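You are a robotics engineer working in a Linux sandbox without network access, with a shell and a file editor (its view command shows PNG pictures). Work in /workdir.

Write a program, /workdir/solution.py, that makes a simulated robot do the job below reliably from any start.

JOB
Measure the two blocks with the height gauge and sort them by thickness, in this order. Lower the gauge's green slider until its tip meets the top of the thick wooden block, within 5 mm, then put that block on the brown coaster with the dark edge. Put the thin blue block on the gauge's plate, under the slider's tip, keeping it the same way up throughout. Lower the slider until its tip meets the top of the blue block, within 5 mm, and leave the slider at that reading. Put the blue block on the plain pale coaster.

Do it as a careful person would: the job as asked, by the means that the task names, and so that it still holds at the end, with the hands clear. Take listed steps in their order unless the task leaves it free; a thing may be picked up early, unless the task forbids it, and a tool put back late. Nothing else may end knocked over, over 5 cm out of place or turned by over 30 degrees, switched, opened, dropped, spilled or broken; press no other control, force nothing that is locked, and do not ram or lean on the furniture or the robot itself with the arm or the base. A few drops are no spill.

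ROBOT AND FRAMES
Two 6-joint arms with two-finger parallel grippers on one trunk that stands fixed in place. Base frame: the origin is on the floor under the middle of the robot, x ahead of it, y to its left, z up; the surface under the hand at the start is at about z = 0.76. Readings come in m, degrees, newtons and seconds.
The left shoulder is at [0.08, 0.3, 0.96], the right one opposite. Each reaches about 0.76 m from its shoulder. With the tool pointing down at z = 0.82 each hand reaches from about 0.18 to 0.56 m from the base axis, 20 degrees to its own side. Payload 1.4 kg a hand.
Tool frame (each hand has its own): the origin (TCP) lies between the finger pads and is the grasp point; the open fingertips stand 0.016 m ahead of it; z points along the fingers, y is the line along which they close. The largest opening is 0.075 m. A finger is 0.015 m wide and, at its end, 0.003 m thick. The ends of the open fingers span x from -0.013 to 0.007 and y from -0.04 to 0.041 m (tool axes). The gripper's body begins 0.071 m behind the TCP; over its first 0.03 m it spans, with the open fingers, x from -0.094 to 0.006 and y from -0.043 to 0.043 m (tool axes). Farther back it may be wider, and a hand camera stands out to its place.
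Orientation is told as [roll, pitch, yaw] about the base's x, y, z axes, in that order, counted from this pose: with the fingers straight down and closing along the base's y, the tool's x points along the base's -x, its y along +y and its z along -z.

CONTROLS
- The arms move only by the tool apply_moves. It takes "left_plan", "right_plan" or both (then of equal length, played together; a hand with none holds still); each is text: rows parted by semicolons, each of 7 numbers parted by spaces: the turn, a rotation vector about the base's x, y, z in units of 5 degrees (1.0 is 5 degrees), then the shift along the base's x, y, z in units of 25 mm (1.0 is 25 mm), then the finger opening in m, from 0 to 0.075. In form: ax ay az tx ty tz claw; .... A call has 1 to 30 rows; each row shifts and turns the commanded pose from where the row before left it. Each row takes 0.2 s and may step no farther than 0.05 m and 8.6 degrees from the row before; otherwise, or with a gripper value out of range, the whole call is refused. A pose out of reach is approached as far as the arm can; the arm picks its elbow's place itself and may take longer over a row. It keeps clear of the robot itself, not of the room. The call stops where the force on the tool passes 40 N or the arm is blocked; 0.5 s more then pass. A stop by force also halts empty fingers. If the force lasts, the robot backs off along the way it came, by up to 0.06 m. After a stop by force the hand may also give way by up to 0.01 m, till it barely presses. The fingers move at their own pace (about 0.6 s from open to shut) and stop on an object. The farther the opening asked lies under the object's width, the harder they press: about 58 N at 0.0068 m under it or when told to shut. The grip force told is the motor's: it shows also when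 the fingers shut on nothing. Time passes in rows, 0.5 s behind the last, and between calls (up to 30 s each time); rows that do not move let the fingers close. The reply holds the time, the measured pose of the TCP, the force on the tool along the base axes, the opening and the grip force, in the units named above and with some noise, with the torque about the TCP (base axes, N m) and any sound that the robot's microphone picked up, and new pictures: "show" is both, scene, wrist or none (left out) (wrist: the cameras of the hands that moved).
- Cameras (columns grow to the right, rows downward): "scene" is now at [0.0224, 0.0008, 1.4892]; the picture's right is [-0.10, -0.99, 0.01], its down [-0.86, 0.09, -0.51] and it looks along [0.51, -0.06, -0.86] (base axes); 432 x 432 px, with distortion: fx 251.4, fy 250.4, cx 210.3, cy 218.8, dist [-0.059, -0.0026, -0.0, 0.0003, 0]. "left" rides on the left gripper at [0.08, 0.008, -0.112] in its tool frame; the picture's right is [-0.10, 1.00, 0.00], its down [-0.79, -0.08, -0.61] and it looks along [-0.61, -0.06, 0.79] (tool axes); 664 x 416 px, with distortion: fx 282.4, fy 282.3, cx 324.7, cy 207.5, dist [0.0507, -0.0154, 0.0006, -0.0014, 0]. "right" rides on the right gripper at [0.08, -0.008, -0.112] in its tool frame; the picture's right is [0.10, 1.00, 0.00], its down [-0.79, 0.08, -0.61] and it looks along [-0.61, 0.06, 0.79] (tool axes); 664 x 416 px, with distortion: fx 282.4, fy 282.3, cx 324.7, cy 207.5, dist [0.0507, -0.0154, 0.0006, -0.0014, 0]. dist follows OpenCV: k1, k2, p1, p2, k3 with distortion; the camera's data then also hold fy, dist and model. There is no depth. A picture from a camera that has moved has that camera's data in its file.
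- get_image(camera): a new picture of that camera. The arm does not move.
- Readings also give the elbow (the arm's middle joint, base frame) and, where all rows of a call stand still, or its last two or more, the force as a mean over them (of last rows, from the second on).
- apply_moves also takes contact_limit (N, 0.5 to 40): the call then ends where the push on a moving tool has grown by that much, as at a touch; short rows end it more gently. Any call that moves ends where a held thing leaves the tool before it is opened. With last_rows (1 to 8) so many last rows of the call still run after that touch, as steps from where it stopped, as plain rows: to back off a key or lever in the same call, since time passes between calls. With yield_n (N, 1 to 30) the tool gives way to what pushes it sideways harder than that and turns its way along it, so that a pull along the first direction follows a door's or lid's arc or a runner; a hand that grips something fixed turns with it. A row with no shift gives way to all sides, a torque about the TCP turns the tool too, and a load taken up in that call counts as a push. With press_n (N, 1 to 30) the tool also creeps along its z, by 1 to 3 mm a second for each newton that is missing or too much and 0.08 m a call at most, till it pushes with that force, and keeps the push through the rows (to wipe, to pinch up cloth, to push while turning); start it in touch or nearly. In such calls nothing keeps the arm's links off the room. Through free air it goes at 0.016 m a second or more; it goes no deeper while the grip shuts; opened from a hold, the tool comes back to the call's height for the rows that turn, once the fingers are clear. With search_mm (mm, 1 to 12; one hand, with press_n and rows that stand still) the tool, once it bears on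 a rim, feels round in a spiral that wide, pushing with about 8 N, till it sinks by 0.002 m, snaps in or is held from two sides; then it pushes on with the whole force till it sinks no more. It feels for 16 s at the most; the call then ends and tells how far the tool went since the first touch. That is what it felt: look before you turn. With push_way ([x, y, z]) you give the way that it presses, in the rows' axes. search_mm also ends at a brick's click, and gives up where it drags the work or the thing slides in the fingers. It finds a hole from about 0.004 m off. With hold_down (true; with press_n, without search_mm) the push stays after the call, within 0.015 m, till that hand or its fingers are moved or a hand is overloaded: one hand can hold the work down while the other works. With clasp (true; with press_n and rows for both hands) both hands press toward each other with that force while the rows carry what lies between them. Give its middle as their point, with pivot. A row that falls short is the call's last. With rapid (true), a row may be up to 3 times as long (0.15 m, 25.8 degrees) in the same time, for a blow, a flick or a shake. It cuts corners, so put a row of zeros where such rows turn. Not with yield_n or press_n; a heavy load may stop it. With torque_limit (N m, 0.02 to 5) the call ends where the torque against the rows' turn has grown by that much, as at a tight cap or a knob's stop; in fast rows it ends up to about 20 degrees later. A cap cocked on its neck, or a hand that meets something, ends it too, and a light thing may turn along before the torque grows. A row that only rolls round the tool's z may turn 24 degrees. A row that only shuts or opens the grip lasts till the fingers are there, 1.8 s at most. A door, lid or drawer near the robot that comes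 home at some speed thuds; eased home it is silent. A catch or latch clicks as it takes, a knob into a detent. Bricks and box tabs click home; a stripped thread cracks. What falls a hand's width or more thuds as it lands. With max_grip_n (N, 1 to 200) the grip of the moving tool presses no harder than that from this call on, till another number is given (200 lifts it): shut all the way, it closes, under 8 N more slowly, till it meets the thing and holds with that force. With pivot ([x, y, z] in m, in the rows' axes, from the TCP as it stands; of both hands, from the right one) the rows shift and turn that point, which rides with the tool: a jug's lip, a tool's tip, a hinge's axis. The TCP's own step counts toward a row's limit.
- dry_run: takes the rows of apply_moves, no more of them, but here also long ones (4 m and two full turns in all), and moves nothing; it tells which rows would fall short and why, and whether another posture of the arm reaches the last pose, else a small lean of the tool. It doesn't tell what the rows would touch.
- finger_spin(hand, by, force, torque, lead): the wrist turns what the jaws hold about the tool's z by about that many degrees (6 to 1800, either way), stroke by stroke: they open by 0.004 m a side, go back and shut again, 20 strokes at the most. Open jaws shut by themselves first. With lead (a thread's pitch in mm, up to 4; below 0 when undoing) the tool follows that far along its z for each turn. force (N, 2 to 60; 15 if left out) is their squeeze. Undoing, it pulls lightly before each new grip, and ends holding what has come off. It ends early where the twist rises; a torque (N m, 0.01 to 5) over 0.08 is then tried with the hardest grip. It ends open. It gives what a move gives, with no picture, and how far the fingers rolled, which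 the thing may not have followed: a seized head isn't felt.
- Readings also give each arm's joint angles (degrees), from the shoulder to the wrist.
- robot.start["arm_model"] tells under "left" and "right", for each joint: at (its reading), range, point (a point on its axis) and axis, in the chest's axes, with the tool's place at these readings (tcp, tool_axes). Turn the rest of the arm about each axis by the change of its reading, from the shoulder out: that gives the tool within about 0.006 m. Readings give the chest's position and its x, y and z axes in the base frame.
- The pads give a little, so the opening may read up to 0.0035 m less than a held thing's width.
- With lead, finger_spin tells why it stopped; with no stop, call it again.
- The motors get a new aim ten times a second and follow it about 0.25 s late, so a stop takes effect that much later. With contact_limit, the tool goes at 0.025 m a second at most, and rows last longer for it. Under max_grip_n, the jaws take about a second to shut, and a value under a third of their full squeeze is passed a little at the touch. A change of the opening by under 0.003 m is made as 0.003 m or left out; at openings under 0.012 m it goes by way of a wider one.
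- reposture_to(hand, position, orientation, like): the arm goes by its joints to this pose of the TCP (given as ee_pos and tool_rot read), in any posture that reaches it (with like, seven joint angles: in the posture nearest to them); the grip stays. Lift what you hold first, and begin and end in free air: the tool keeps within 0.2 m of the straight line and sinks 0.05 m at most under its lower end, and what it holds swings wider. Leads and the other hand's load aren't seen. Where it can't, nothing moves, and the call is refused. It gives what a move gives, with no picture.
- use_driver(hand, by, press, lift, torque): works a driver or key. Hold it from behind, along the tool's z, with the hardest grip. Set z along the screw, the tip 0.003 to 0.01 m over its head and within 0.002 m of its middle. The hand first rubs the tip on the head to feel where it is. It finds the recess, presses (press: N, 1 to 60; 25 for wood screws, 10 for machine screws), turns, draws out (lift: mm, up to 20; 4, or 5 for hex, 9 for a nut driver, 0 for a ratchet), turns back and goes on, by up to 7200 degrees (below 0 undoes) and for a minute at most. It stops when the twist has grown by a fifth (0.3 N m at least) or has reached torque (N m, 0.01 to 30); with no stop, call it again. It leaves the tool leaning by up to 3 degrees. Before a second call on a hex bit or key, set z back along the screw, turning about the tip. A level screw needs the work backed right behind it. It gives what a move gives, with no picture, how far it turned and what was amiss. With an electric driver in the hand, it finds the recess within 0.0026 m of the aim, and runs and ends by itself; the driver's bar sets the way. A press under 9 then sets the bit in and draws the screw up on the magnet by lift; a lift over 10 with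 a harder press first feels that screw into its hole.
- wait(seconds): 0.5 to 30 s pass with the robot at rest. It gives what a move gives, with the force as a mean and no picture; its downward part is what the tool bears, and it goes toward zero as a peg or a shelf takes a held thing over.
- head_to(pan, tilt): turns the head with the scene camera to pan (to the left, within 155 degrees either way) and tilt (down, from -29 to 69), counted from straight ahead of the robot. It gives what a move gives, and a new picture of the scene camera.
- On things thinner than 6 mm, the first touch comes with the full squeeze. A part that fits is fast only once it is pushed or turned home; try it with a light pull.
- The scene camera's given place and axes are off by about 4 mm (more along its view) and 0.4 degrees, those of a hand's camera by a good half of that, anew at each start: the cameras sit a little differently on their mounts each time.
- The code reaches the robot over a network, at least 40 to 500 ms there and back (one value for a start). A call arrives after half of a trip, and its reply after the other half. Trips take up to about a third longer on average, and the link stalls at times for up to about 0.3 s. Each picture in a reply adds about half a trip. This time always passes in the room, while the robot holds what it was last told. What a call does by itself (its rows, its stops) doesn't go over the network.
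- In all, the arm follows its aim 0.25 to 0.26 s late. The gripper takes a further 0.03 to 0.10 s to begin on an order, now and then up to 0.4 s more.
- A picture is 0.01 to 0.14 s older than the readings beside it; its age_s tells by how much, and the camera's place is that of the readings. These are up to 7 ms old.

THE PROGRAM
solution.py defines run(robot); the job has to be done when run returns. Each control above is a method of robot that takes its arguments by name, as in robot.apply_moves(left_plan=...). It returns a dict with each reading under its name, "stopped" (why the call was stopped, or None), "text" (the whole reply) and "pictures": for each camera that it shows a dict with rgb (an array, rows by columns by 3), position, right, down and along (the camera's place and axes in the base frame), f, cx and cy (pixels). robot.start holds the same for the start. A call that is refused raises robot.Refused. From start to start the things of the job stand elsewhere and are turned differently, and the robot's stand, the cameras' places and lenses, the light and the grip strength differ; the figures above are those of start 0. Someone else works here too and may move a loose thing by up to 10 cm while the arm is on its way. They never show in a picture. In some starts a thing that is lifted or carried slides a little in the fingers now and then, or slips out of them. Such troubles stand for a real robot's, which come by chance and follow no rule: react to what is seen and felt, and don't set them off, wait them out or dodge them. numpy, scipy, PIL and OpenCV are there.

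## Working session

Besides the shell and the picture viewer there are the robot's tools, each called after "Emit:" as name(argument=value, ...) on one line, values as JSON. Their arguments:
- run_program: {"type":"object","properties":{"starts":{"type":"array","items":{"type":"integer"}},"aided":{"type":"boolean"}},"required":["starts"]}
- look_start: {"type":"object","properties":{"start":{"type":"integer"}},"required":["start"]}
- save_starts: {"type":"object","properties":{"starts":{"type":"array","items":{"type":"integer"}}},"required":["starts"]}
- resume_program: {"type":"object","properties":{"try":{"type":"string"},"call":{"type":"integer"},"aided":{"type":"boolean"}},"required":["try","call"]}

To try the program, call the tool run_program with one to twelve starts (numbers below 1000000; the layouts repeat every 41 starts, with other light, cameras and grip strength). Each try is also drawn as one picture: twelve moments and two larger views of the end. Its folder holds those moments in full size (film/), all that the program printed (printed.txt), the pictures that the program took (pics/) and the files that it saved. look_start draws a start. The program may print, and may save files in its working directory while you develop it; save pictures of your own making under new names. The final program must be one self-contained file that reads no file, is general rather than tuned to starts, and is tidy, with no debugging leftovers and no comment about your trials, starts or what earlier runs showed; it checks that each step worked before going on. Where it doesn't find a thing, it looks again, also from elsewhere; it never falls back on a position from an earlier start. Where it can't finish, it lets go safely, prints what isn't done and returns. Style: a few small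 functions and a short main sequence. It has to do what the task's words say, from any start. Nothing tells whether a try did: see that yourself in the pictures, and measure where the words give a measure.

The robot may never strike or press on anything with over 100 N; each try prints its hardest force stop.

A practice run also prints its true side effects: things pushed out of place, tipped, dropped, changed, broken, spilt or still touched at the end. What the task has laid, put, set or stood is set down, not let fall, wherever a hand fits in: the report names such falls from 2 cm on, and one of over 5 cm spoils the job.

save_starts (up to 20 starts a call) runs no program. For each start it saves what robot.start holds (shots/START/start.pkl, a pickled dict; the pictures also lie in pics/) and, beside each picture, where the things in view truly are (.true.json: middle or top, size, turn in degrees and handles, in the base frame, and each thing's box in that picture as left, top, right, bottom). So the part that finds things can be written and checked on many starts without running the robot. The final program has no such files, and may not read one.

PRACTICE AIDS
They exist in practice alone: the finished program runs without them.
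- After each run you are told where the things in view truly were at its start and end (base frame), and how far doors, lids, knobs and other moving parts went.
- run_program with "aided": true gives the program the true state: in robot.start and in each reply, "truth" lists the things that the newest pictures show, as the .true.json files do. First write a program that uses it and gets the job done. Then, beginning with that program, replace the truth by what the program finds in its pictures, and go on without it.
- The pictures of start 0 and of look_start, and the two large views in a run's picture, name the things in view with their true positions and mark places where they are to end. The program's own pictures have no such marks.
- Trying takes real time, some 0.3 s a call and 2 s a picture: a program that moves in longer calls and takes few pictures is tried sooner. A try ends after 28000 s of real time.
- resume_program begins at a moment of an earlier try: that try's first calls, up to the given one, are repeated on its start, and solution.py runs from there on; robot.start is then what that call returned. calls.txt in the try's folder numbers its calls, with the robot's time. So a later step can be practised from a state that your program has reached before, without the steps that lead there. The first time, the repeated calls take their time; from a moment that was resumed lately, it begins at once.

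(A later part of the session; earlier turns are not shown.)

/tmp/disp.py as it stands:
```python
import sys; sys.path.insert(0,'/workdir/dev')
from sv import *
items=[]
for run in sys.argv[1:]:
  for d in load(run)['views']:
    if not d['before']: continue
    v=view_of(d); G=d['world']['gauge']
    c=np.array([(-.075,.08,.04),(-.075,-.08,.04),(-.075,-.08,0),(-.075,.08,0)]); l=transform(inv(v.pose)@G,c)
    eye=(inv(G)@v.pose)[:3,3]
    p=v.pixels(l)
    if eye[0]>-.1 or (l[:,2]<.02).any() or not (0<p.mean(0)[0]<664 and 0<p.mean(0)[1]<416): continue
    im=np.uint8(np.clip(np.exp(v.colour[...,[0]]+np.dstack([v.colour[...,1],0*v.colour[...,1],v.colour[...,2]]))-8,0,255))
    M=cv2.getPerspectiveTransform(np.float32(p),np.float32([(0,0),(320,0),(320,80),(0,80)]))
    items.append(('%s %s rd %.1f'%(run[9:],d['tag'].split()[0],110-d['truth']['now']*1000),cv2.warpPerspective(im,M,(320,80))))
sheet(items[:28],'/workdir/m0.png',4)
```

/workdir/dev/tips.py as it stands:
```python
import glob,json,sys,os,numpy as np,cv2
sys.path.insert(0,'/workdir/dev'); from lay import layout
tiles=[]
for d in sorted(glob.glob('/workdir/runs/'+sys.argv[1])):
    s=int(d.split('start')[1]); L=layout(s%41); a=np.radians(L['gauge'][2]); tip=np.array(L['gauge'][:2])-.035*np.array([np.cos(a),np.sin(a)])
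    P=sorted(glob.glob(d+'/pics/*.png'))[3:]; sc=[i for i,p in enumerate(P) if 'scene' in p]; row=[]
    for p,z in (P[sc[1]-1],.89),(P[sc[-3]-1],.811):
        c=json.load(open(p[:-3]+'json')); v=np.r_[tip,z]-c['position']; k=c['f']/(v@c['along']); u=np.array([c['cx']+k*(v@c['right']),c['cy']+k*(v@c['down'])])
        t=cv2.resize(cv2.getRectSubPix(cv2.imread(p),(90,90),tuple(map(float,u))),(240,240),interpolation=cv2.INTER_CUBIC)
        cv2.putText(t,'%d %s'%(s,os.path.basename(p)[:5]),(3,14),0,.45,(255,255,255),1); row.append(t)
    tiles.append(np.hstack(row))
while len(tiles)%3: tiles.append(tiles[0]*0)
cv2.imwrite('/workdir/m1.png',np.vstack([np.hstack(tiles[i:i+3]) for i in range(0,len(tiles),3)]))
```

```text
truly, parts that move: gauge slider slides from 0 (shut) to 109 (open) mm: 1.5 at the start, 1.5 to 94.1 on the way, 92.9 at the end; gauge clear button slides from 0 (shut) to 3 (open) mm: -0 at the start, -0 to -0 on the way, -0 at the end; blue block hole neck slides from 0 (shut) to 5 (open) mm: -0 at the start, -0 to -0 on the way, 0 at the end; line winder cradle turns from 0 (shut) to 360 (open) degrees: 0 at the start, 0 to 0 on the way, 0 at the end; line winder supply spool turns from 0 (shut) to 360 (open) degrees: 0 at the start, 0 to 0 on the way, 0 at the end; rotary vise crank turns from 0 (shut) to 360 (open) degrees: 0 at the start, 0 to 0 on the way, 0 at the end; rotary vise cam lever turns from 0 (shut) to 70 (open) degrees: 70 at the start, 70 to 70 on the way, 70 at the end; line winder crank turns from 0 (shut) to 360 (open) degrees: 0 at the start, 0 to 0 on the way, 0 at the end
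done

start 868444: the program ran to its end; ended at 464 s after 176 calls; force stops 0; side effects: none; picture: runs/024_start868444/film.png
truly, at the start (base frame, m): gauge slider middle [0.579, -0.021, 0.926], slid to 0.0015 (shut 0.0, open 0.109); wood block middle [0.523, 0.042, 0.842], turned -135.0 degrees; coaster middle [0.419, -0.231, 0.765], turned -65.0 degrees; printed mounting block middle [0.321, -0.068, 0.768], turned 14.0 degrees; gauge plate top [0.527, 0.039, 0.795], turned -135.0 degrees; birch coaster blank middle [0.232, -0.222, 0.764], turned 145.0 degrees; whip finisher middle [0.438, -0.343, 0.764], turned -131.0 degrees; resin head fly middle [0.454, -0.428, 0.775], turned -135.0 degrees; dubbing pick middle [0.328, -0.442, 0.764], turned -140.0 degrees; bead head hook middle [0.528, -0.224, 0.762], turned 135.0 degrees; cork pad middle [0.467, -0.438, 0.766], turned -135.0 degrees; resin head fly middle [0.474, -0.448, 0.775], turned -135.0 degrees; ultraviolet torch switch middle [0.575, -0.337, 0.792], turned to -18.0 degrees (shut -18.0, open 18.0); ultraviolet torch middle [0.576, -0.336, 0.773], turned -60.0 degrees; gauge clear button middle [0.437, 0.058, 0.778], slid to -0.0 (shut 0.0, open 0.003); hook hone middle [0.58, -0.509, 0.768], turned -55.0 degrees
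truly, at the end (base frame, m): gauge slider middle [0.58, -0.021, 0.834], slid to 0.0933 (shut 0.0, open 0.109); wood block middle [0.424, -0.226, 0.817], turned -135.0 degrees; coaster middle [0.42, -0.231, 0.765], turned -65.0 degrees; printed mounting block middle [0.23, -0.224, 0.776], turned -14.0 degrees; gauge plate top [0.527, 0.039, 0.795], turned -135.0 degrees; birch coaster blank middle [0.232, -0.222, 0.764], turned 145.0 degrees; fly reel middle [0.281, -0.536, 0.783], turned -135.0 degrees; line winder crank middle [0.317, -0.685, 0.854], turned to 0.0 degrees (shut 0.0, open 360.0); fly reel middle [0.19, -0.628, 0.783], turned -135.0 degrees; line winder zero button middle [0.272, -0.668, 0.792], slid to -0.0 (shut 0.0, open 0.003); dubbing pick middle [0.328, -0.442, 0.764], turned -140.0 degrees; line winder supply spool middle [0.431, -0.672, 0.854], turned to 0.0 degrees (shut 0.0, open 360.0); line winder cradle middle [0.424, -0.594, 0.794], turned to 0.0 degrees (shut 0.0, open 360.0); resin head fly middle [0.454, -0.428, 0.775], turned -135.0 degrees; resin head fly middle [0.474, -0.448, 0.775], turned -135.0 degrees; cork pad middle [0.467, -0.438, 0.766], turned -135.0 degrees
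truly, parts that move: gauge slider slides from 0 (shut) to 109 (open) mm: 1.5 at the start, 1.5 to 94.2 on the way, 93.3 at the end; ultraviolet torch switch turns from -18 (shut) to 18 (open) degrees: -18 at the start, -18 to -18 on the way, -18 at the end; gauge clear button slides from 0 (shut) to 3 (open) mm: -0 at the start, -0 to -0 on the way, -0 at the end; line winder cradle turns from 0 (shut) to 360 (open) degrees: 0 at the start, 0 to 0 on the way, 0 at the end; line winder crank turns from 0 (shut) to 360 (open) degrees: 0 at the start, 0 to 0 on the way, 0 at the end; line winder zero button slides from 0 (shut) to 3 (open) mm: -0 at the start, -0 to -0 on the way, -0 at the end; line winder supply spool turns from 0 (shut) to 360 (open) degrees: 0 at the start, 0 to 0 on the way, 0 at the end; rotary vise crank turns from 0 (shut) to 360 (open) degrees: 0 at the start, 0 to 0 on the way, 0 at the end
trying again: blue is no longer where it was
done

start 564512: the program ran to its end; ended at 434 s after 172 calls; force stops 0; side effects: none; picture: runs/024_start564512/film.png
truly, at the start (base frame, m): gauge slider middle [0.579, -0.021, 0.926], slid to 0.0015 (shut 0.0, open 0.109); wood block middle [0.523, 0.042, 0.842], turned -135.0 degrees; coaster middle [0.46, -0.163, 0.765], turned -135.0 degrees; printed mounting block middle [0.372, -0.037, 0.768], turned -58.0 degrees; gauge plate top [0.527, 0.039, 0.795], turned -135.0 degrees; birch coaster blank middle [0.323, -0.131, 0.764], turned -124.0 degrees; whip finisher middle [0.438, -0.343, 0.764], turned -131.0 degrees; resin head fly middle [0.454, -0.428, 0.775], turned -135.0 degrees; dubbing pick middle [0.328, -0.442, 0.764], turned -140.0 degrees; bead head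 hook middle [0.528, -0.224, 0.762], turned 135.0 degrees; cork pad middle [0.467, -0.438, 0.766], turned -135.0 degrees; resin head fly middle [0.474, -0.448, 0.775], turned -135.0 degrees; ultraviolet torch switch middle [0.575, -0.337, 0.792], turned to -18.0 degrees (shut -18.0, open 18.0); ultraviolet torch middle [0.576, -0.336, 0.773], turned -60.0 degrees; bead head hook middle [0.571, -0.182, 0.762], turned 135.0 degrees; gauge clear button middle [0.437, 0.058, 0.778], slid to -0.0 (shut 0.0, open 0.003)
truly, at the end (base frame, m): gauge slider middle [0.579, -0.021, 0.834], slid to 0.0927 (shut 0.0, open 0.109); wood block middle [0.468, -0.158, 0.817], turned -135.0 degrees; coaster middle [0.461, -0.162, 0.765], turned -135.0 degrees; printed mounting block middle [0.323, -0.133, 0.776], turned -59.0 degrees; gauge plate top [0.527, 0.039, 0.795], turned -135.0 degrees; birch coaster blank middle [0.323, -0.131, 0.764], turned -123.0 degrees; fly reel middle [0.281, -0.536, 0.783], turned -135.0 degrees; fly reel middle [0.19, -0.628, 0.783], turned -135.0 degrees; line winder crank middle [0.317, -0.685, 0.854], turned to 0.0 degrees (shut 0.0, open 360.0); line winder zero button middle [0.272, -0.668, 0.792], slid to -0.0 (shut 0.0, open 0.003); dubbing pick middle [0.328, -0.442, 0.764], turned -140.0 degrees; line winder supply spool middle [0.431, -0.672, 0.854], turned to 0.0 degrees (shut 0.0, open 360.0); line winder cradle middle [0.424, -0.594, 0.794], turned to 0.0 degrees (shut 0.0, open 360.0); resin head fly middle [0.454, -0.428, 0.775], turned -135.0 degrees; resin head fly middle [0.474, -0.448, 0.775], turned -135.0 degrees; cork pad middle [0.467, -0.438, 0.766], turned -135.0 degrees
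truly, parts that move: gauge slider slides from 0 (shut) to 109 (open) mm: 1.5 at the start, 1.5 to 94.2 on the way, 92.7 at the end; ultraviolet torch switch turns from -18 (shut) to 18 (open) degrees: -18 at the start, -18 to -18 on the way, -18 at the end; gauge clear button slides from 0 (shut) to 3 (open) mm: -0 at the start, -0 to -0 on the way, -0 at the end; blue block hole neck slides from 0 (shut) to 5 (open) mm: -0 at the start, -0 to -0 on the way, 0 at the end; line winder crank turns from 0 (shut) to 360 (open) degrees: 0 at the start, 0 to 0 on the way, 0 at the end; line winder cradle turns from 0 (shut) to 360 (open) degrees: 0 at the start, 0 to 0 on the way, 0 at the end; line winder supply spool turns from 0 (shut) to 360 (open) degrees: 0 at the start, 0 to 0 on the way, 0 at the end; rotary vise crank turns from 0 (shut) to 360 (open) degrees: 0 at the start, 0 to 0 on the way, 0 at the end
trying again: blue is no longer where it was
done

start 498831: the program ran to its end; ended at 384 s after 164 calls; force stops 0; side effects: none; picture: runs/024_start498831/film.png
truly, at the start (base frame, m): gauge slider middle [0.579, -0.092, 0.926], slid to 0.0015 (shut 0.0, open 0.109); wood block middle [0.523, -0.028, 0.842], turned -135.0 degrees; coaster middle [0.446, -0.23, 0.765], turned -33.0 degrees; printed mounting block middle [0.362, -0.168, 0.768], turned -132.0 degrees; gauge plate top [0.527, -0.032, 0.795], turned -135.0 degrees; birch coaster blank middle [0.247, -0.3, 0.764], turned 133.0 degrees; whip finisher middle [0.438, -0.414, 0.764], turned -131.0 degrees; bead head hook middle [0.528, -0.295, 0.762], turned 135.0 degrees; blue block hole neck middle [0.362, -0.168, 0.771], slid to -0.0 (shut 0.0, open 0.005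); bead head hook middle [0.571, -0.252, 0.762], turned 135.0 degrees; resin head fly middle [0.454, -0.499, 0.775], turned -135.0 degrees; ultraviolet torch middle [0.576, -0.407, 0.773], turned -60.0 degrees; dubbing pick middle [0.328, -0.512, 0.764], turned -140.0 degrees; cork pad middle [0.467, -0.509, 0.766], turned -135.0 degrees; resin head fly middle [0.474, -0.518, 0.775], turned -135.0 degrees; bead head hook middle [0.613, -0.21, 0.762], turned 135.0 degrees
truly, at the end (base frame, m): gauge slider middle [0.579, -0.092, 0.834], slid to 0.0929 (shut 0.0, open 0.109); wood block middle [0.454, -0.227, 0.817], turned -136.0 degrees; coaster middle [0.447, -0.229, 0.765], turned -33.0 degrees; printed mounting block middle [0.251, -0.302, 0.776], turned -178.0 degrees; gauge plate top [0.527, -0.032, 0.795], turned -135.0 degrees; birch coaster blank middle [0.247, -0.3, 0.764], turned 133.0 degrees; fly reel middle [0.281, -0.607, 0.783], turned -135.0 degrees; dubbing pick middle [0.328, -0.512, 0.764], turned -140.0 degrees; fly reel middle [0.19, -0.699, 0.783], turned -135.0 degrees; line winder crank middle [0.317, -0.756, 0.854], turned to 0.0 degrees (shut 0.0, open 360.0); line winder zero button middle [0.272, -0.739, 0.792], slid to -0.0 (shut 0.0, open 0.003); resin head fly middle [0.454, -0.499, 0.775], turned -135.0 degrees; line winder cradle middle [0.424, -0.665, 0.794], turned to 0.0 degrees (shut 0.0, open 360.0); resin head fly middle [0.474, -0.518, 0.775], turned -135.0 degrees; cork pad middle [0.467, -0.509, 0.766], turned -135.0 degrees; whip finisher middle [0.438, -0.414, 0.764], turned -131.0 degrees
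truly, parts that move: gauge slider slides from 0 (shut) to 109 (open) mm: 1.5 at the start, 1.5 to 94.2 on the way, 92.9 at the end; blue block hole neck slides from 0 (shut) to 5 (open) mm: -0 at the start, -0 to -0 on the way, 0 at the end; line winder crank turns from 0 (shut) to 360 (open) degrees: 0 at the start, 0 to 0 on the way, 0 at the end; line winder cradle turns from 0 (shut) to 360 (open) degrees: 0 at the start, 0 to 0 on the way, 0 at the end; line winder supply spool turns from 0 (shut) to 360 (open) degrees: 0 at the start, 0 to 0 on the way, 0 at the end; gauge clear button slides from 0 (shut) to 3 (open) mm: -0 at the start, -0 to -0 on the way, -0 at the end; rotary vise crank turns from 0 (shut) to 360 (open) degrees: 0 at the start, 0 to 0 on the way, 0 at the end; rotary vise cam lever turns from 0 (shut) to 70 (open) degrees: 70 at the start, 70 to 70 on the way, 70 at the end
done

start 383868: the program ran to its end; ended at 431 s after 173 calls; force stops 0; side effects: none; picture: runs/024_start383868/film.png
truly, at the start (base frame, m): gauge slider middle [0.615, -0.056, 0.926], slid to 0.0015 (shut 0.0, open 0.109); wood block middle [0.559, 0.007, 0.842], turned -135.0 degrees; coaster middle [0.452, -0.278, 0.765], turned -106.0 degrees; printed mounting block middle [0.412, -0.095, 0.768], turned 115.0 degrees; gauge plate top [0.562, 0.004, 0.795], turned -135.0 degrees; birch coaster blank middle [0.315, -0.204, 0.764], turned 55.0 degrees; whip finisher middle [0.474, -0.378, 0.764], turned -131.0 degrees; dubbing pick middle [0.363, -0.477, 0.764], turned -140.0 degrees; bead head hook middle [0.564, -0.259, 0.762], turned 135.0 degrees; resin head fly middle [0.489, -0.463, 0.775], turned -135.0 degrees; cork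 pad middle [0.502, -0.474, 0.766], turned -135.0 degrees; blue block hole neck middle [0.412, -0.095, 0.771], slid to -0.0 (shut 0.0, open 0.005); resin head fly middle [0.509, -0.483, 0.775], turned -135.0 degrees; ultraviolet torch switch middle [0.61, -0.372, 0.792], turned to -18.0 degrees (shut -18.0, open 18.0); ultraviolet torch middle [0.612, -0.371, 0.773], turned -60.0 degrees; bead head hook middle [0.606, -0.217, 0.762], turned 135.0 degrees
truly, at the end (base frame, m): gauge slider middle [0.618, -0.058, 0.834], slid to 0.0933 (shut 0.0, open 0.109); wood block middle [0.458, -0.274, 0.817], turned -150.0 degrees; coaster middle [0.453, -0.277, 0.765], turned -106.0 degrees; printed mounting block middle [0.318, -0.206, 0.776], turned 105.0 degrees; gauge plate top [0.565, 0.0, 0.795], turned -134.0 degrees; birch coaster blank middle [0.316, -0.204, 0.764], turned 56.0 degrees; fly reel middle [0.317, -0.571, 0.783], turned -135.0 degrees; fly reel middle [0.225, -0.663, 0.783], turned -135.0 degrees; dubbing pick middle [0.363, -0.477, 0.764], turned -140.0 degrees; line winder crank middle [0.353, -0.72, 0.854], turned to 0.0 degrees (shut 0.0, open 360.0); line winder zero button middle [0.308, -0.704, 0.792], slid to -0.0 (shut 0.0, open 0.003); line winder cradle middle [0.46, -0.629, 0.794], turned to 0.0 degrees (shut 0.0, open 360.0); line winder supply spool middle [0.467, -0.707, 0.854], turned to 0.0 degrees (shut 0.0, open 360.0); resin head fly middle [0.489, -0.463, 0.775], turned -135.0 degrees; resin head fly middle [0.509, -0.483, 0.775], turned -135.0 degrees; cork pad middle [0.502, -0.474, 0.766], turned -135.0 degrees
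truly, parts that move: gauge slider slides from 0 (shut) to 109 (open) mm: 1.5 at the start, 1.2 to 94.2 on the way, 93.3 at the end; blue block hole neck slides from 0 (shut) to 5 (open) mm: -0 at the start, -0 to -0 on the way, 0 at the end; ultraviolet torch switch turns from -18 (shut) to 18 (open) degrees: -18 at the start, -18 to -18 on the way, -18 at the end; line winder crank turns from 0 (shut) to 360 (open) degrees: 0 at the start, 0 to 0 on the way, 0 at the end; line winder cradle turns from 0 (shut) to 360 (open) degrees: 0 at the start, 0 to 0 on the way, 0 at the end; line winder supply spool turns from 0 (shut) to 360 (open) degrees: 0 at the start, 0 to 0 on the way, 0 at the end; gauge clear button slides from 0 (shut) to 3 (open) mm: -0 at the start, -0 to -0 on the way, -0 at the end; rotary vise crank turns from 0 (shut) to 360 (open) degrees: 0 at the start, 0 to 0 on the way, 0 at the end
done

start 290102: the program ran to its end; ended at 391 s after 166 calls; force stops 0; side effects: none; picture: runs/024_start290102/film.png
truly, at the start (base frame, m): gauge slider middle [0.65, -0.021, 0.926], slid to 0.0015 (shut 0.0, open 0.109); wood block middle [0.594, 0.042, 0.842], turned -135.0 degrees; coaster middle [0.463, -0.223, 0.765], turned 110.0 degrees; printed mounting block middle [0.432, -0.084, 0.768], turned 110.0 degrees; gauge plate top [0.598, 0.039, 0.795], turned -135.0 degrees; birch coaster blank middle [0.272, -0.207, 0.764], turned 146.0 degrees; whip finisher middle [0.509, -0.343, 0.764], turned -131.0 degrees; dubbing pick middle [0.399, -0.442, 0.764], turned -140.0 degrees; resin head fly middle [0.525, -0.428, 0.775], turned -135.0 degrees; cork pad middle [0.537, -0.438, 0.766], turned -135.0 degrees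; resin head fly middle [0.544, -0.448, 0.775], turned -135.0 degrees; bead head hook middle [0.599, -0.224, 0.762], turned 135.0 degrees; blue block hole neck middle [0.432, -0.084, 0.771], slid to -0.0 (shut 0.0, open 0.005); fly reel middle [0.352, -0.536, 0.783], turned -135.0 degrees; ultraviolet torch switch middle [0.645, -0.337, 0.792], turned to -18.0 degrees (shut -18.0, open 18.0); ultraviolet torch middle [0.647, -0.336, 0.773], turned -60.0 degrees
truly, at the end (base frame, m): gauge slider middle [0.651, -0.021, 0.834], slid to 0.0928 (shut 0.0, open 0.109); wood block middle [0.468, -0.219, 0.817], turned -136.0 degrees; coaster middle [0.464, -0.222, 0.765], turned 110.0 degrees; printed mounting block middle [0.272, -0.208, 0.776], turned 105.0 degrees; gauge plate top [0.598, 0.038, 0.795], turned -135.0 degrees; birch coaster blank middle [0.272, -0.207, 0.764], turned 146.0 degrees; line wax tin middle [0.141, -0.566, 0.77], turned -135.0 degrees; fly reel middle [0.26, -0.628, 0.783], turned -135.0 degrees; fly reel middle [0.352, -0.536, 0.783], turned -135.0 degrees; line winder crank middle [0.388, -0.685, 0.854], turned to 0.0 degrees (shut 0.0, open 360.0); line winder zero button middle [0.343, -0.668, 0.792], slid to -0.0 (shut 0.0, open 0.003); dubbing pick middle [0.399, -0.442, 0.764], turned -140.0 degrees; line winder cradle middle [0.495, -0.594, 0.794], turned to 0.0 degrees (shut 0.0, open 360.0); line winder supply spool middle [0.502, -0.672, 0.854], turned to 0.0 degrees (shut 0.0, open 360.0); resin head fly middle [0.525, -0.428, 0.775], turned -135.0 degrees; resin head fly middle [0.544, -0.448, 0.775], turned -135.0 degrees
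truly, parts that move: gauge slider slides from 0 (shut) to 109 (open) mm: 1.5 at the start, 1.2 to 94.2 on the way, 92.8 at the end; blue block hole neck slides from 0 (shut) to 5 (open) mm: -0 at the start, -0 to -0 on the way, 0 at the end; ultraviolet torch switch turns from -18 (shut) to 18 (open) degrees: -18 at the start, -18 to -18 on the way, -18 at the end; line winder cradle turns from 0 (shut) to 360 (open) degrees: 0 at the start, 0 to 0 on the way, 0 at the end; line winder crank turns from 0 (shut) to 360 (open) degrees: 0 at the start, 0 to 0 on the way, 0 at the end; line winder supply spool turns from 0 (shut) to 360 (open) degrees: 0 at the start, 0 to 0 on the way, 0 at the end; gauge clear button slides from 0 (shut) to 3 (open) mm: -0 at the start, -0 to -0 on the way, -0 at the end; rotary vise crank turns from 0 (shut) to 360 (open) degrees: 0 at the start, 0 to 0 on the way, 0 at the end
done
```

```bash
cd /workdir && md5sum solution.py /tmp/solution_final_v1.py && python dev/tips.py '024*' && cp m1.png /tmp/tips024.png && python dev/disp.py '024*' && cp m1.png /tmp/disp024.png
```

```text
1286cdafd5d7e9814b5f1b9fca2a2607  solution.py
1286cdafd5d7e9814b5f1b9fca2a2607  /tmp/solution_final_v1.py
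125995 tip over plate: start 104.7 (true 108.5), after lowering 90.3 -> corrected 94.1 (wood 95)
215681 tip over plate: start 108.9 (true 108.5), after lowering 93.5 -> corrected 93.1 (wood 95)
277829 tip over plate: start 106.9 (true 108.5), after lowering 94.7 -> corrected 96.3 (wood 95)
290102 tip over plate: start 107.0 (true 108.5), after lowering 93.6 -> corrected 95.1 (wood 95)
383868 tip over plate: start 105.6 (true 108.5), after lowering 90.8 -> corrected 93.8 (wood 95)
467288 tip over plate: start 104.7 (true 108.5), after lowering 89.5 -> corrected 93.4 (wood 95)
495620 tip over plate: start 108.1 (true 108.5), after lowering 92.8 -> corrected 93.2 (wood 95)
498831 tip over plate: start 104.2 (true 108.5), after lowering 93.2 -> corrected 97.5 (wood 95)
564512 tip over plate: start 104.1 (true 108.5), after lowering 90.7 -> corrected 95.1 (wood 95)
744734 tip over plate: start 105.8 (true 108.5), after lowering 92.1 -> corrected 94.8 (wood 95)
868444 tip over plate: start 106.5 (true 108.5), after lowering 92.8 -> corrected 94.8 (wood 95)
941950 tip over plate: start 106.8 (true 108.5), after lowering 92.5 -> corrected 94.2 (wood 95)
```

View /tmp/tips024.png

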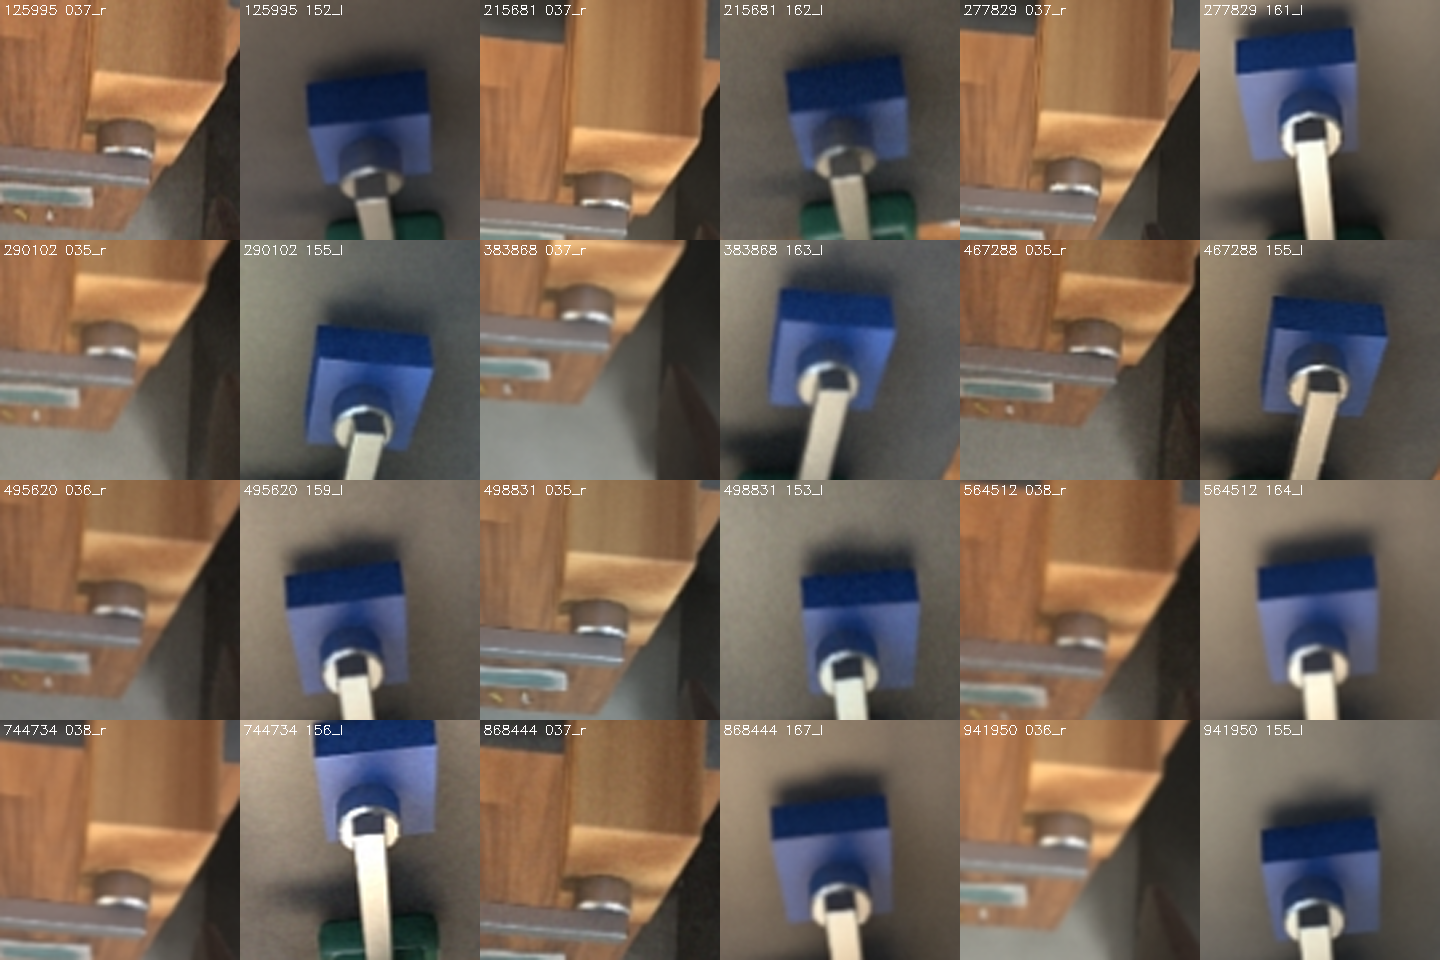

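View /tmp/disp024.png

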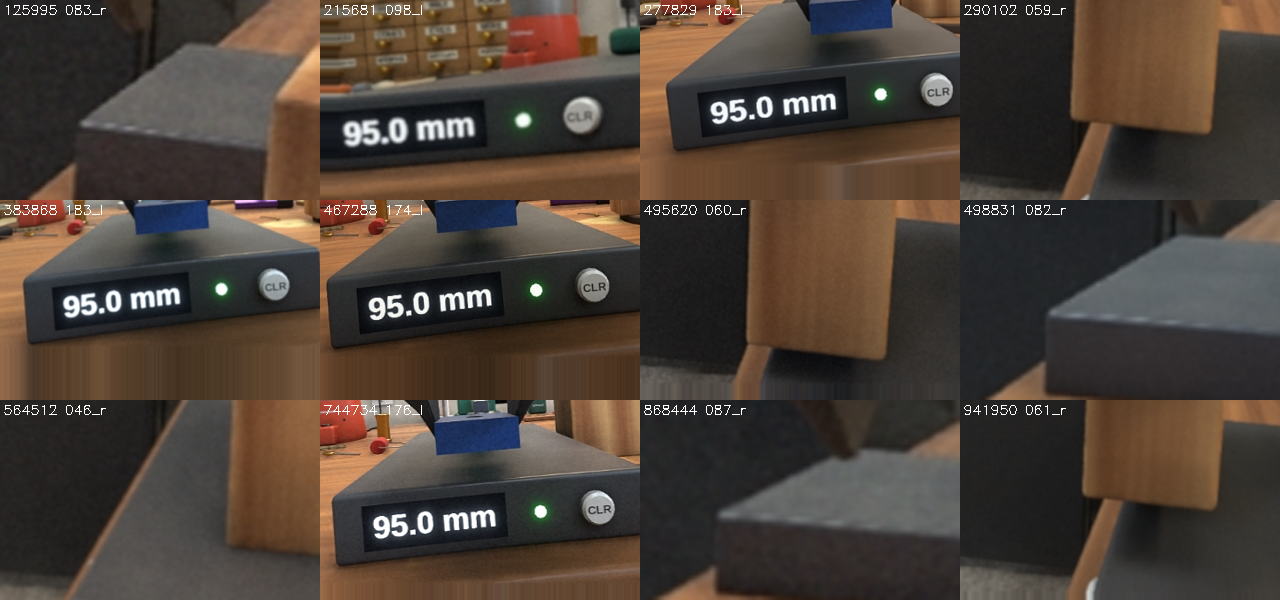

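Emit:
run_program(starts=[756355,474481,775505,500027,914128,175313,501674,144729,34284,170610,399272,218483])

```text
start 756355: the program ran to its end; ended at 404 s after 166 calls; force stops 0; side effects: none; picture: runs/025_start756355/film.png
truly, at the start (base frame, m): gauge slider middle [0.615, -0.056, 0.926], slid to 0.0015 (shut 0.0, open 0.109); wood block middle [0.559, 0.007, 0.842], turned -135.0 degrees; coaster middle [0.508, -0.159, 0.765], turned 145.0 degrees; printed mounting block middle [0.418, -0.064, 0.768], turned -107.0 degrees; gauge plate top [0.562, 0.004, 0.795], turned -135.0 degrees; birch coaster blank middle [0.406, -0.242, 0.764], turned -161.0 degrees; whip finisher middle [0.474, -0.378, 0.764], turned -131.0 degrees; dubbing pick middle [0.363, -0.477, 0.764], turned -140.0 degrees; bead head hook middle [0.564, -0.259, 0.762], turned 135.0 degrees; resin head fly middle [0.489, -0.463, 0.775], turned -135.0 degrees; cork pad middle [0.502, -0.474, 0.766], turned -135.0 degrees; resin head fly middle [0.509, -0.483, 0.775], turned -135.0 degrees; ultraviolet torch switch middle [0.61, -0.372, 0.792], turned to -18.0 degrees (shut -18.0, open 18.0); bead head hook middle [0.606, -0.217, 0.762], turned 135.0 degrees; ultraviolet torch middle [0.612, -0.371, 0.773], turned -60.0 degrees; blue block hole neck middle [0.418, -0.064, 0.771], slid to -0.0 (shut 0.0, open 0.005)
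truly, at the end (base frame, m): gauge slider middle [0.615, -0.056, 0.834], slid to 0.0932 (shut 0.0, open 0.109); wood block middle [0.518, -0.154, 0.817], turned -149.0 degrees; coaster middle [0.509, -0.159, 0.765], turned 145.0 degrees; printed mounting block middle [0.41, -0.246, 0.776], turned -150.0 degrees; gauge plate top [0.562, 0.004, 0.795], turned -135.0 degrees; birch coaster blank middle [0.406, -0.242, 0.764], turned -161.0 degrees; fly reel middle [0.317, -0.571, 0.783], turned -135.0 degrees; line wax tin middle [0.106, -0.601, 0.77], turned -135.0 degrees; fly reel middle [0.225, -0.663, 0.783], turned -135.0 degrees; line winder crank middle [0.353, -0.72, 0.854], turned to 0.0 degrees (shut 0.0, open 360.0); dubbing pick middle [0.363, -0.477, 0.764], turned -140.0 degrees; line winder zero button middle [0.308, -0.704, 0.792], slid to -0.0 (shut 0.0, open 0.003); line winder cradle middle [0.46, -0.629, 0.794], turned to 0.0 degrees (shut 0.0, open 360.0); line winder supply spool middle [0.467, -0.707, 0.854], turned to 0.0 degrees (shut 0.0, open 360.0); resin head fly middle [0.489, -0.463, 0.775], turned -135.0 degrees; resin head fly middle [0.509, -0.483, 0.775], turned -135.0 degrees
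truly, parts that move: gauge slider slides from 0 (shut) to 109 (open) mm: 1.5 at the start, 1.5 to 94.2 on the way, 93.2 at the end; ultraviolet torch switch turns from -18 (shut) to 18 (open) degrees: -18 at the start, -18 to -18 on the way, -18 at the end; blue block hole neck slides from 0 (shut) to 5 (open) mm: -0 at the start, -0 to -0 on the way, 0 at the end; line winder crank turns from 0 (shut) to 360 (open) degrees: 0 at the start, 0 to 0 on the way, 0 at the end; line winder cradle turns from 0 (shut) to 360 (open) degrees: 0 at the start, 0 to 0 on the way, 0 at the end; line winder supply spool turns from 0 (shut) to 360 (open) degrees: 0 at the start, 0 to 0 on the way, 0 at the end; gauge clear button slides from 0 (shut) to 3 (open) mm: -0 at the start, -0 to -0 on the way, -0 at the end; rotary vise crank turns from 0 (shut) to 360 (open) degrees: 0 at the start, 0 to 0 on the way, 0 at the end
done

start 474481: the program ran to its end; ended at 406 s after 163 calls; force stops 0; side effects: none; picture: runs/025_start474481/film.png
truly, at the start (base frame, m): gauge slider middle [0.615, -0.056, 0.926], slid to 0.0015 (shut 0.0, open 0.109); wood block middle [0.559, 0.007, 0.842], turned -135.0 degrees; coaster middle [0.525, -0.163, 0.765], turned -43.0 degrees; printed mounting block middle [0.367, -0.097, 0.768], turned 132.0 degrees; gauge plate top [0.562, 0.004, 0.795], turned -135.0 degrees; birch coaster blank middle [0.27, -0.229, 0.764], turned 158.0 degrees; whip finisher middle [0.474, -0.378, 0.764], turned -131.0 degrees; dubbing pick middle [0.363, -0.477, 0.764], turned -140.0 degrees; bead head hook middle [0.564, -0.259, 0.762], turned 135.0 degrees; resin head fly middle [0.489, -0.463, 0.775], turned -135.0 degrees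; cork pad middle [0.502, -0.474, 0.766], turned -135.0 degrees; blue block hole neck middle [0.367, -0.097, 0.771], slid to -0.0 (shut 0.0, open 0.005); resin head fly middle [0.509, -0.483, 0.775], turned -135.0 degrees; ultraviolet torch switch middle [0.61, -0.372, 0.792], turned to -18.0 degrees (shut -18.0, open 18.0); bead head hook middle [0.606, -0.217, 0.762], turned 135.0 degrees; ultraviolet torch middle [0.612, -0.371, 0.773], turned -60.0 degrees
truly, at the end (base frame, m): gauge slider middle [0.615, -0.056, 0.834], slid to 0.0931 (shut 0.0, open 0.109); wood block middle [0.533, -0.158, 0.817], turned -135.0 degrees; coaster middle [0.525, -0.163, 0.765], turned -43.0 degrees; printed mounting block middle [0.269, -0.231, 0.776], turned 104.0 degrees; gauge plate top [0.562, 0.004, 0.795], turned -135.0 degrees; birch coaster blank middle [0.27, -0.229, 0.764], turned 158.0 degrees; fly reel middle [0.317, -0.571, 0.783], turned -135.0 degrees; fly reel middle [0.225, -0.663, 0.783], turned -135.0 degrees; dubbing pick middle [0.363, -0.477, 0.764], turned -140.0 degrees; line winder crank middle [0.353, -0.72, 0.854], turned to 0.0 degrees (shut 0.0, open 360.0); line winder zero button middle [0.308, -0.704, 0.792], slid to -0.0 (shut 0.0, open 0.003); line winder cradle middle [0.46, -0.629, 0.794], turned to 0.0 degrees (shut 0.0, open 360.0); line winder supply spool middle [0.467, -0.707, 0.854], turned to 0.0 degrees (shut 0.0, open 360.0); resin head fly middle [0.489, -0.463, 0.775], turned -135.0 degrees; resin head fly middle [0.509, -0.483, 0.775], turned -135.0 degrees; cork pad middle [0.502, -0.474, 0.766], turned -135.0 degrees
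truly, parts that move: gauge slider slides from 0 (shut) to 109 (open) mm: 1.5 at the start, 1.4 to 94.2 on the way, 93.1 at the end; blue block hole neck slides from 0 (shut) to 5 (open) mm: -0 at the start, -0 to -0 on the way, 0 at the end; ultraviolet torch switch turns from -18 (shut) to 18 (open) degrees: -18 at the start, -18 to -18 on the way, -18 at the end; line winder crank turns from 0 (shut) to 360 (open) degrees: 0 at the start, 0 to 0 on the way, 0 at the end; line winder cradle turns from 0 (shut) to 360 (open) degrees: 0 at the start, 0 to 0 on the way, 0 at the end; line winder supply spool turns from 0 (shut) to 360 (open) degrees: 0 at the start, 0 to 0 on the way, 0 at the end; gauge clear button slides from 0 (shut) to 3 (open) mm: -0 at the start, -0 to -0 on the way, -0 at the end; rotary vise crank turns from 0 (shut) to 360 (open) degrees: 0 at the start, 0 to 0 on the way, 0 at the end
done

start 775505: the program ran to its end; ended at 393 s after 170 calls; force stops 0; side effects: none; picture: runs/025_start775505/film.png
truly, at the start (base frame, m): gauge slider middle [0.579, -0.021, 0.926], slid to 0.0015 (shut 0.0, open 0.109); wood block middle [0.523, 0.042, 0.842], turned -135.0 degrees; coaster middle [0.341, -0.158, 0.765], turned 26.0 degrees; printed mounting block middle [0.412, -0.052, 0.768], turned 71.0 degrees; gauge plate top [0.527, 0.039, 0.795], turned -135.0 degrees; birch coaster blank middle [0.228, -0.26, 0.764], turned -62.0 degrees; whip finisher middle [0.438, -0.343, 0.764], turned -131.0 degrees; resin head fly middle [0.454, -0.428, 0.775], turned -135.0 degrees; dubbing pick middle [0.328, -0.442, 0.764], turned -140.0 degrees; bead head hook middle [0.528, -0.224, 0.762], turned 135.0 degrees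; cork pad middle [0.467, -0.438, 0.766], turned -135.0 degrees; resin head fly middle [0.474, -0.448, 0.775], turned -135.0 degrees; ultraviolet torch switch middle [0.575, -0.337, 0.792], turned to -18.0 degrees (shut -18.0, open 18.0); ultraviolet torch middle [0.576, -0.336, 0.773], turned -60.0 degrees; gauge clear button middle [0.437, 0.058, 0.778], slid to -0.0 (shut 0.0, open 0.003); blue block hole neck middle [0.412, -0.052, 0.771], slid to -0.0 (shut 0.0, open 0.005)
truly, at the end (base frame, m): gauge slider middle [0.579, -0.021, 0.834], slid to 0.0934 (shut 0.0, open 0.109); wood block middle [0.345, -0.154, 0.817], turned -106.0 degrees; coaster middle [0.342, -0.157, 0.765], turned 26.0 degrees; printed mounting block middle [0.226, -0.261, 0.776], turned 2.0 degrees; gauge plate top [0.527, 0.039, 0.795], turned -135.0 degrees; birch coaster blank middle [0.228, -0.26, 0.764], turned -62.0 degrees; fly reel middle [0.281, -0.536, 0.783], turned -135.0 degrees; line winder crank middle [0.317, -0.685, 0.854], turned to 0.0 degrees (shut 0.0, open 360.0); fly reel middle [0.19, -0.628, 0.783], turned -135.0 degrees; line winder zero button middle [0.272, -0.668, 0.792], slid to -0.0 (shut 0.0, open 0.003); dubbing pick middle [0.328, -0.442, 0.764], turned -140.0 degrees; line winder supply spool middle [0.431, -0.672, 0.854], turned to 0.0 degrees (shut 0.0, open 360.0); line winder cradle middle [0.424, -0.594, 0.794], turned to 0.0 degrees (shut 0.0, open 360.0); resin head fly middle [0.454, -0.428, 0.775], turned -135.0 degrees; resin head fly middle [0.474, -0.448, 0.775], turned -135.0 degrees; cork pad middle [0.467, -0.438, 0.766], turned -135.0 degrees
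truly, parts that move: gauge slider slides from 0 (shut) to 109 (open) mm: 1.5 at the start, 1.5 to 94.2 on the way, 93.4 at the end; ultraviolet torch switch turns from -18 (shut) to 18 (open) degrees: -18 at the start, -18 to -18 on the way, -18 at the end; gauge clear button slides from 0 (shut) to 3 (open) mm: -0 at the start, -0 to -0 on the way, -0 at the end; blue block hole neck slides from 0 (shut) to 5 (open) mm: -0 at the start, -0 to -0 on the way, 0 at the end; line winder crank turns from 0 (shut) to 360 (open) degrees: 0 at the start, 0 to 0 on the way, 0 at the end; line winder cradle turns from 0 (shut) to 360 (open) degrees: 0 at the start, 0 to 0 on the way, 0 at the end; line winder supply spool turns from 0 (shut) to 360 (open) degrees: 0 at the start, 0 to 0 on the way, 0 at the end; rotary vise crank turns from 0 (shut) to 360 (open) degrees: 0 at the start, 0 to 0 on the way, 0 at the end
done

start 500027: the program ran to its end; ended at 424 s after 168 calls; force stops 0; side effects: none; picture: runs/025_start500027/film.png
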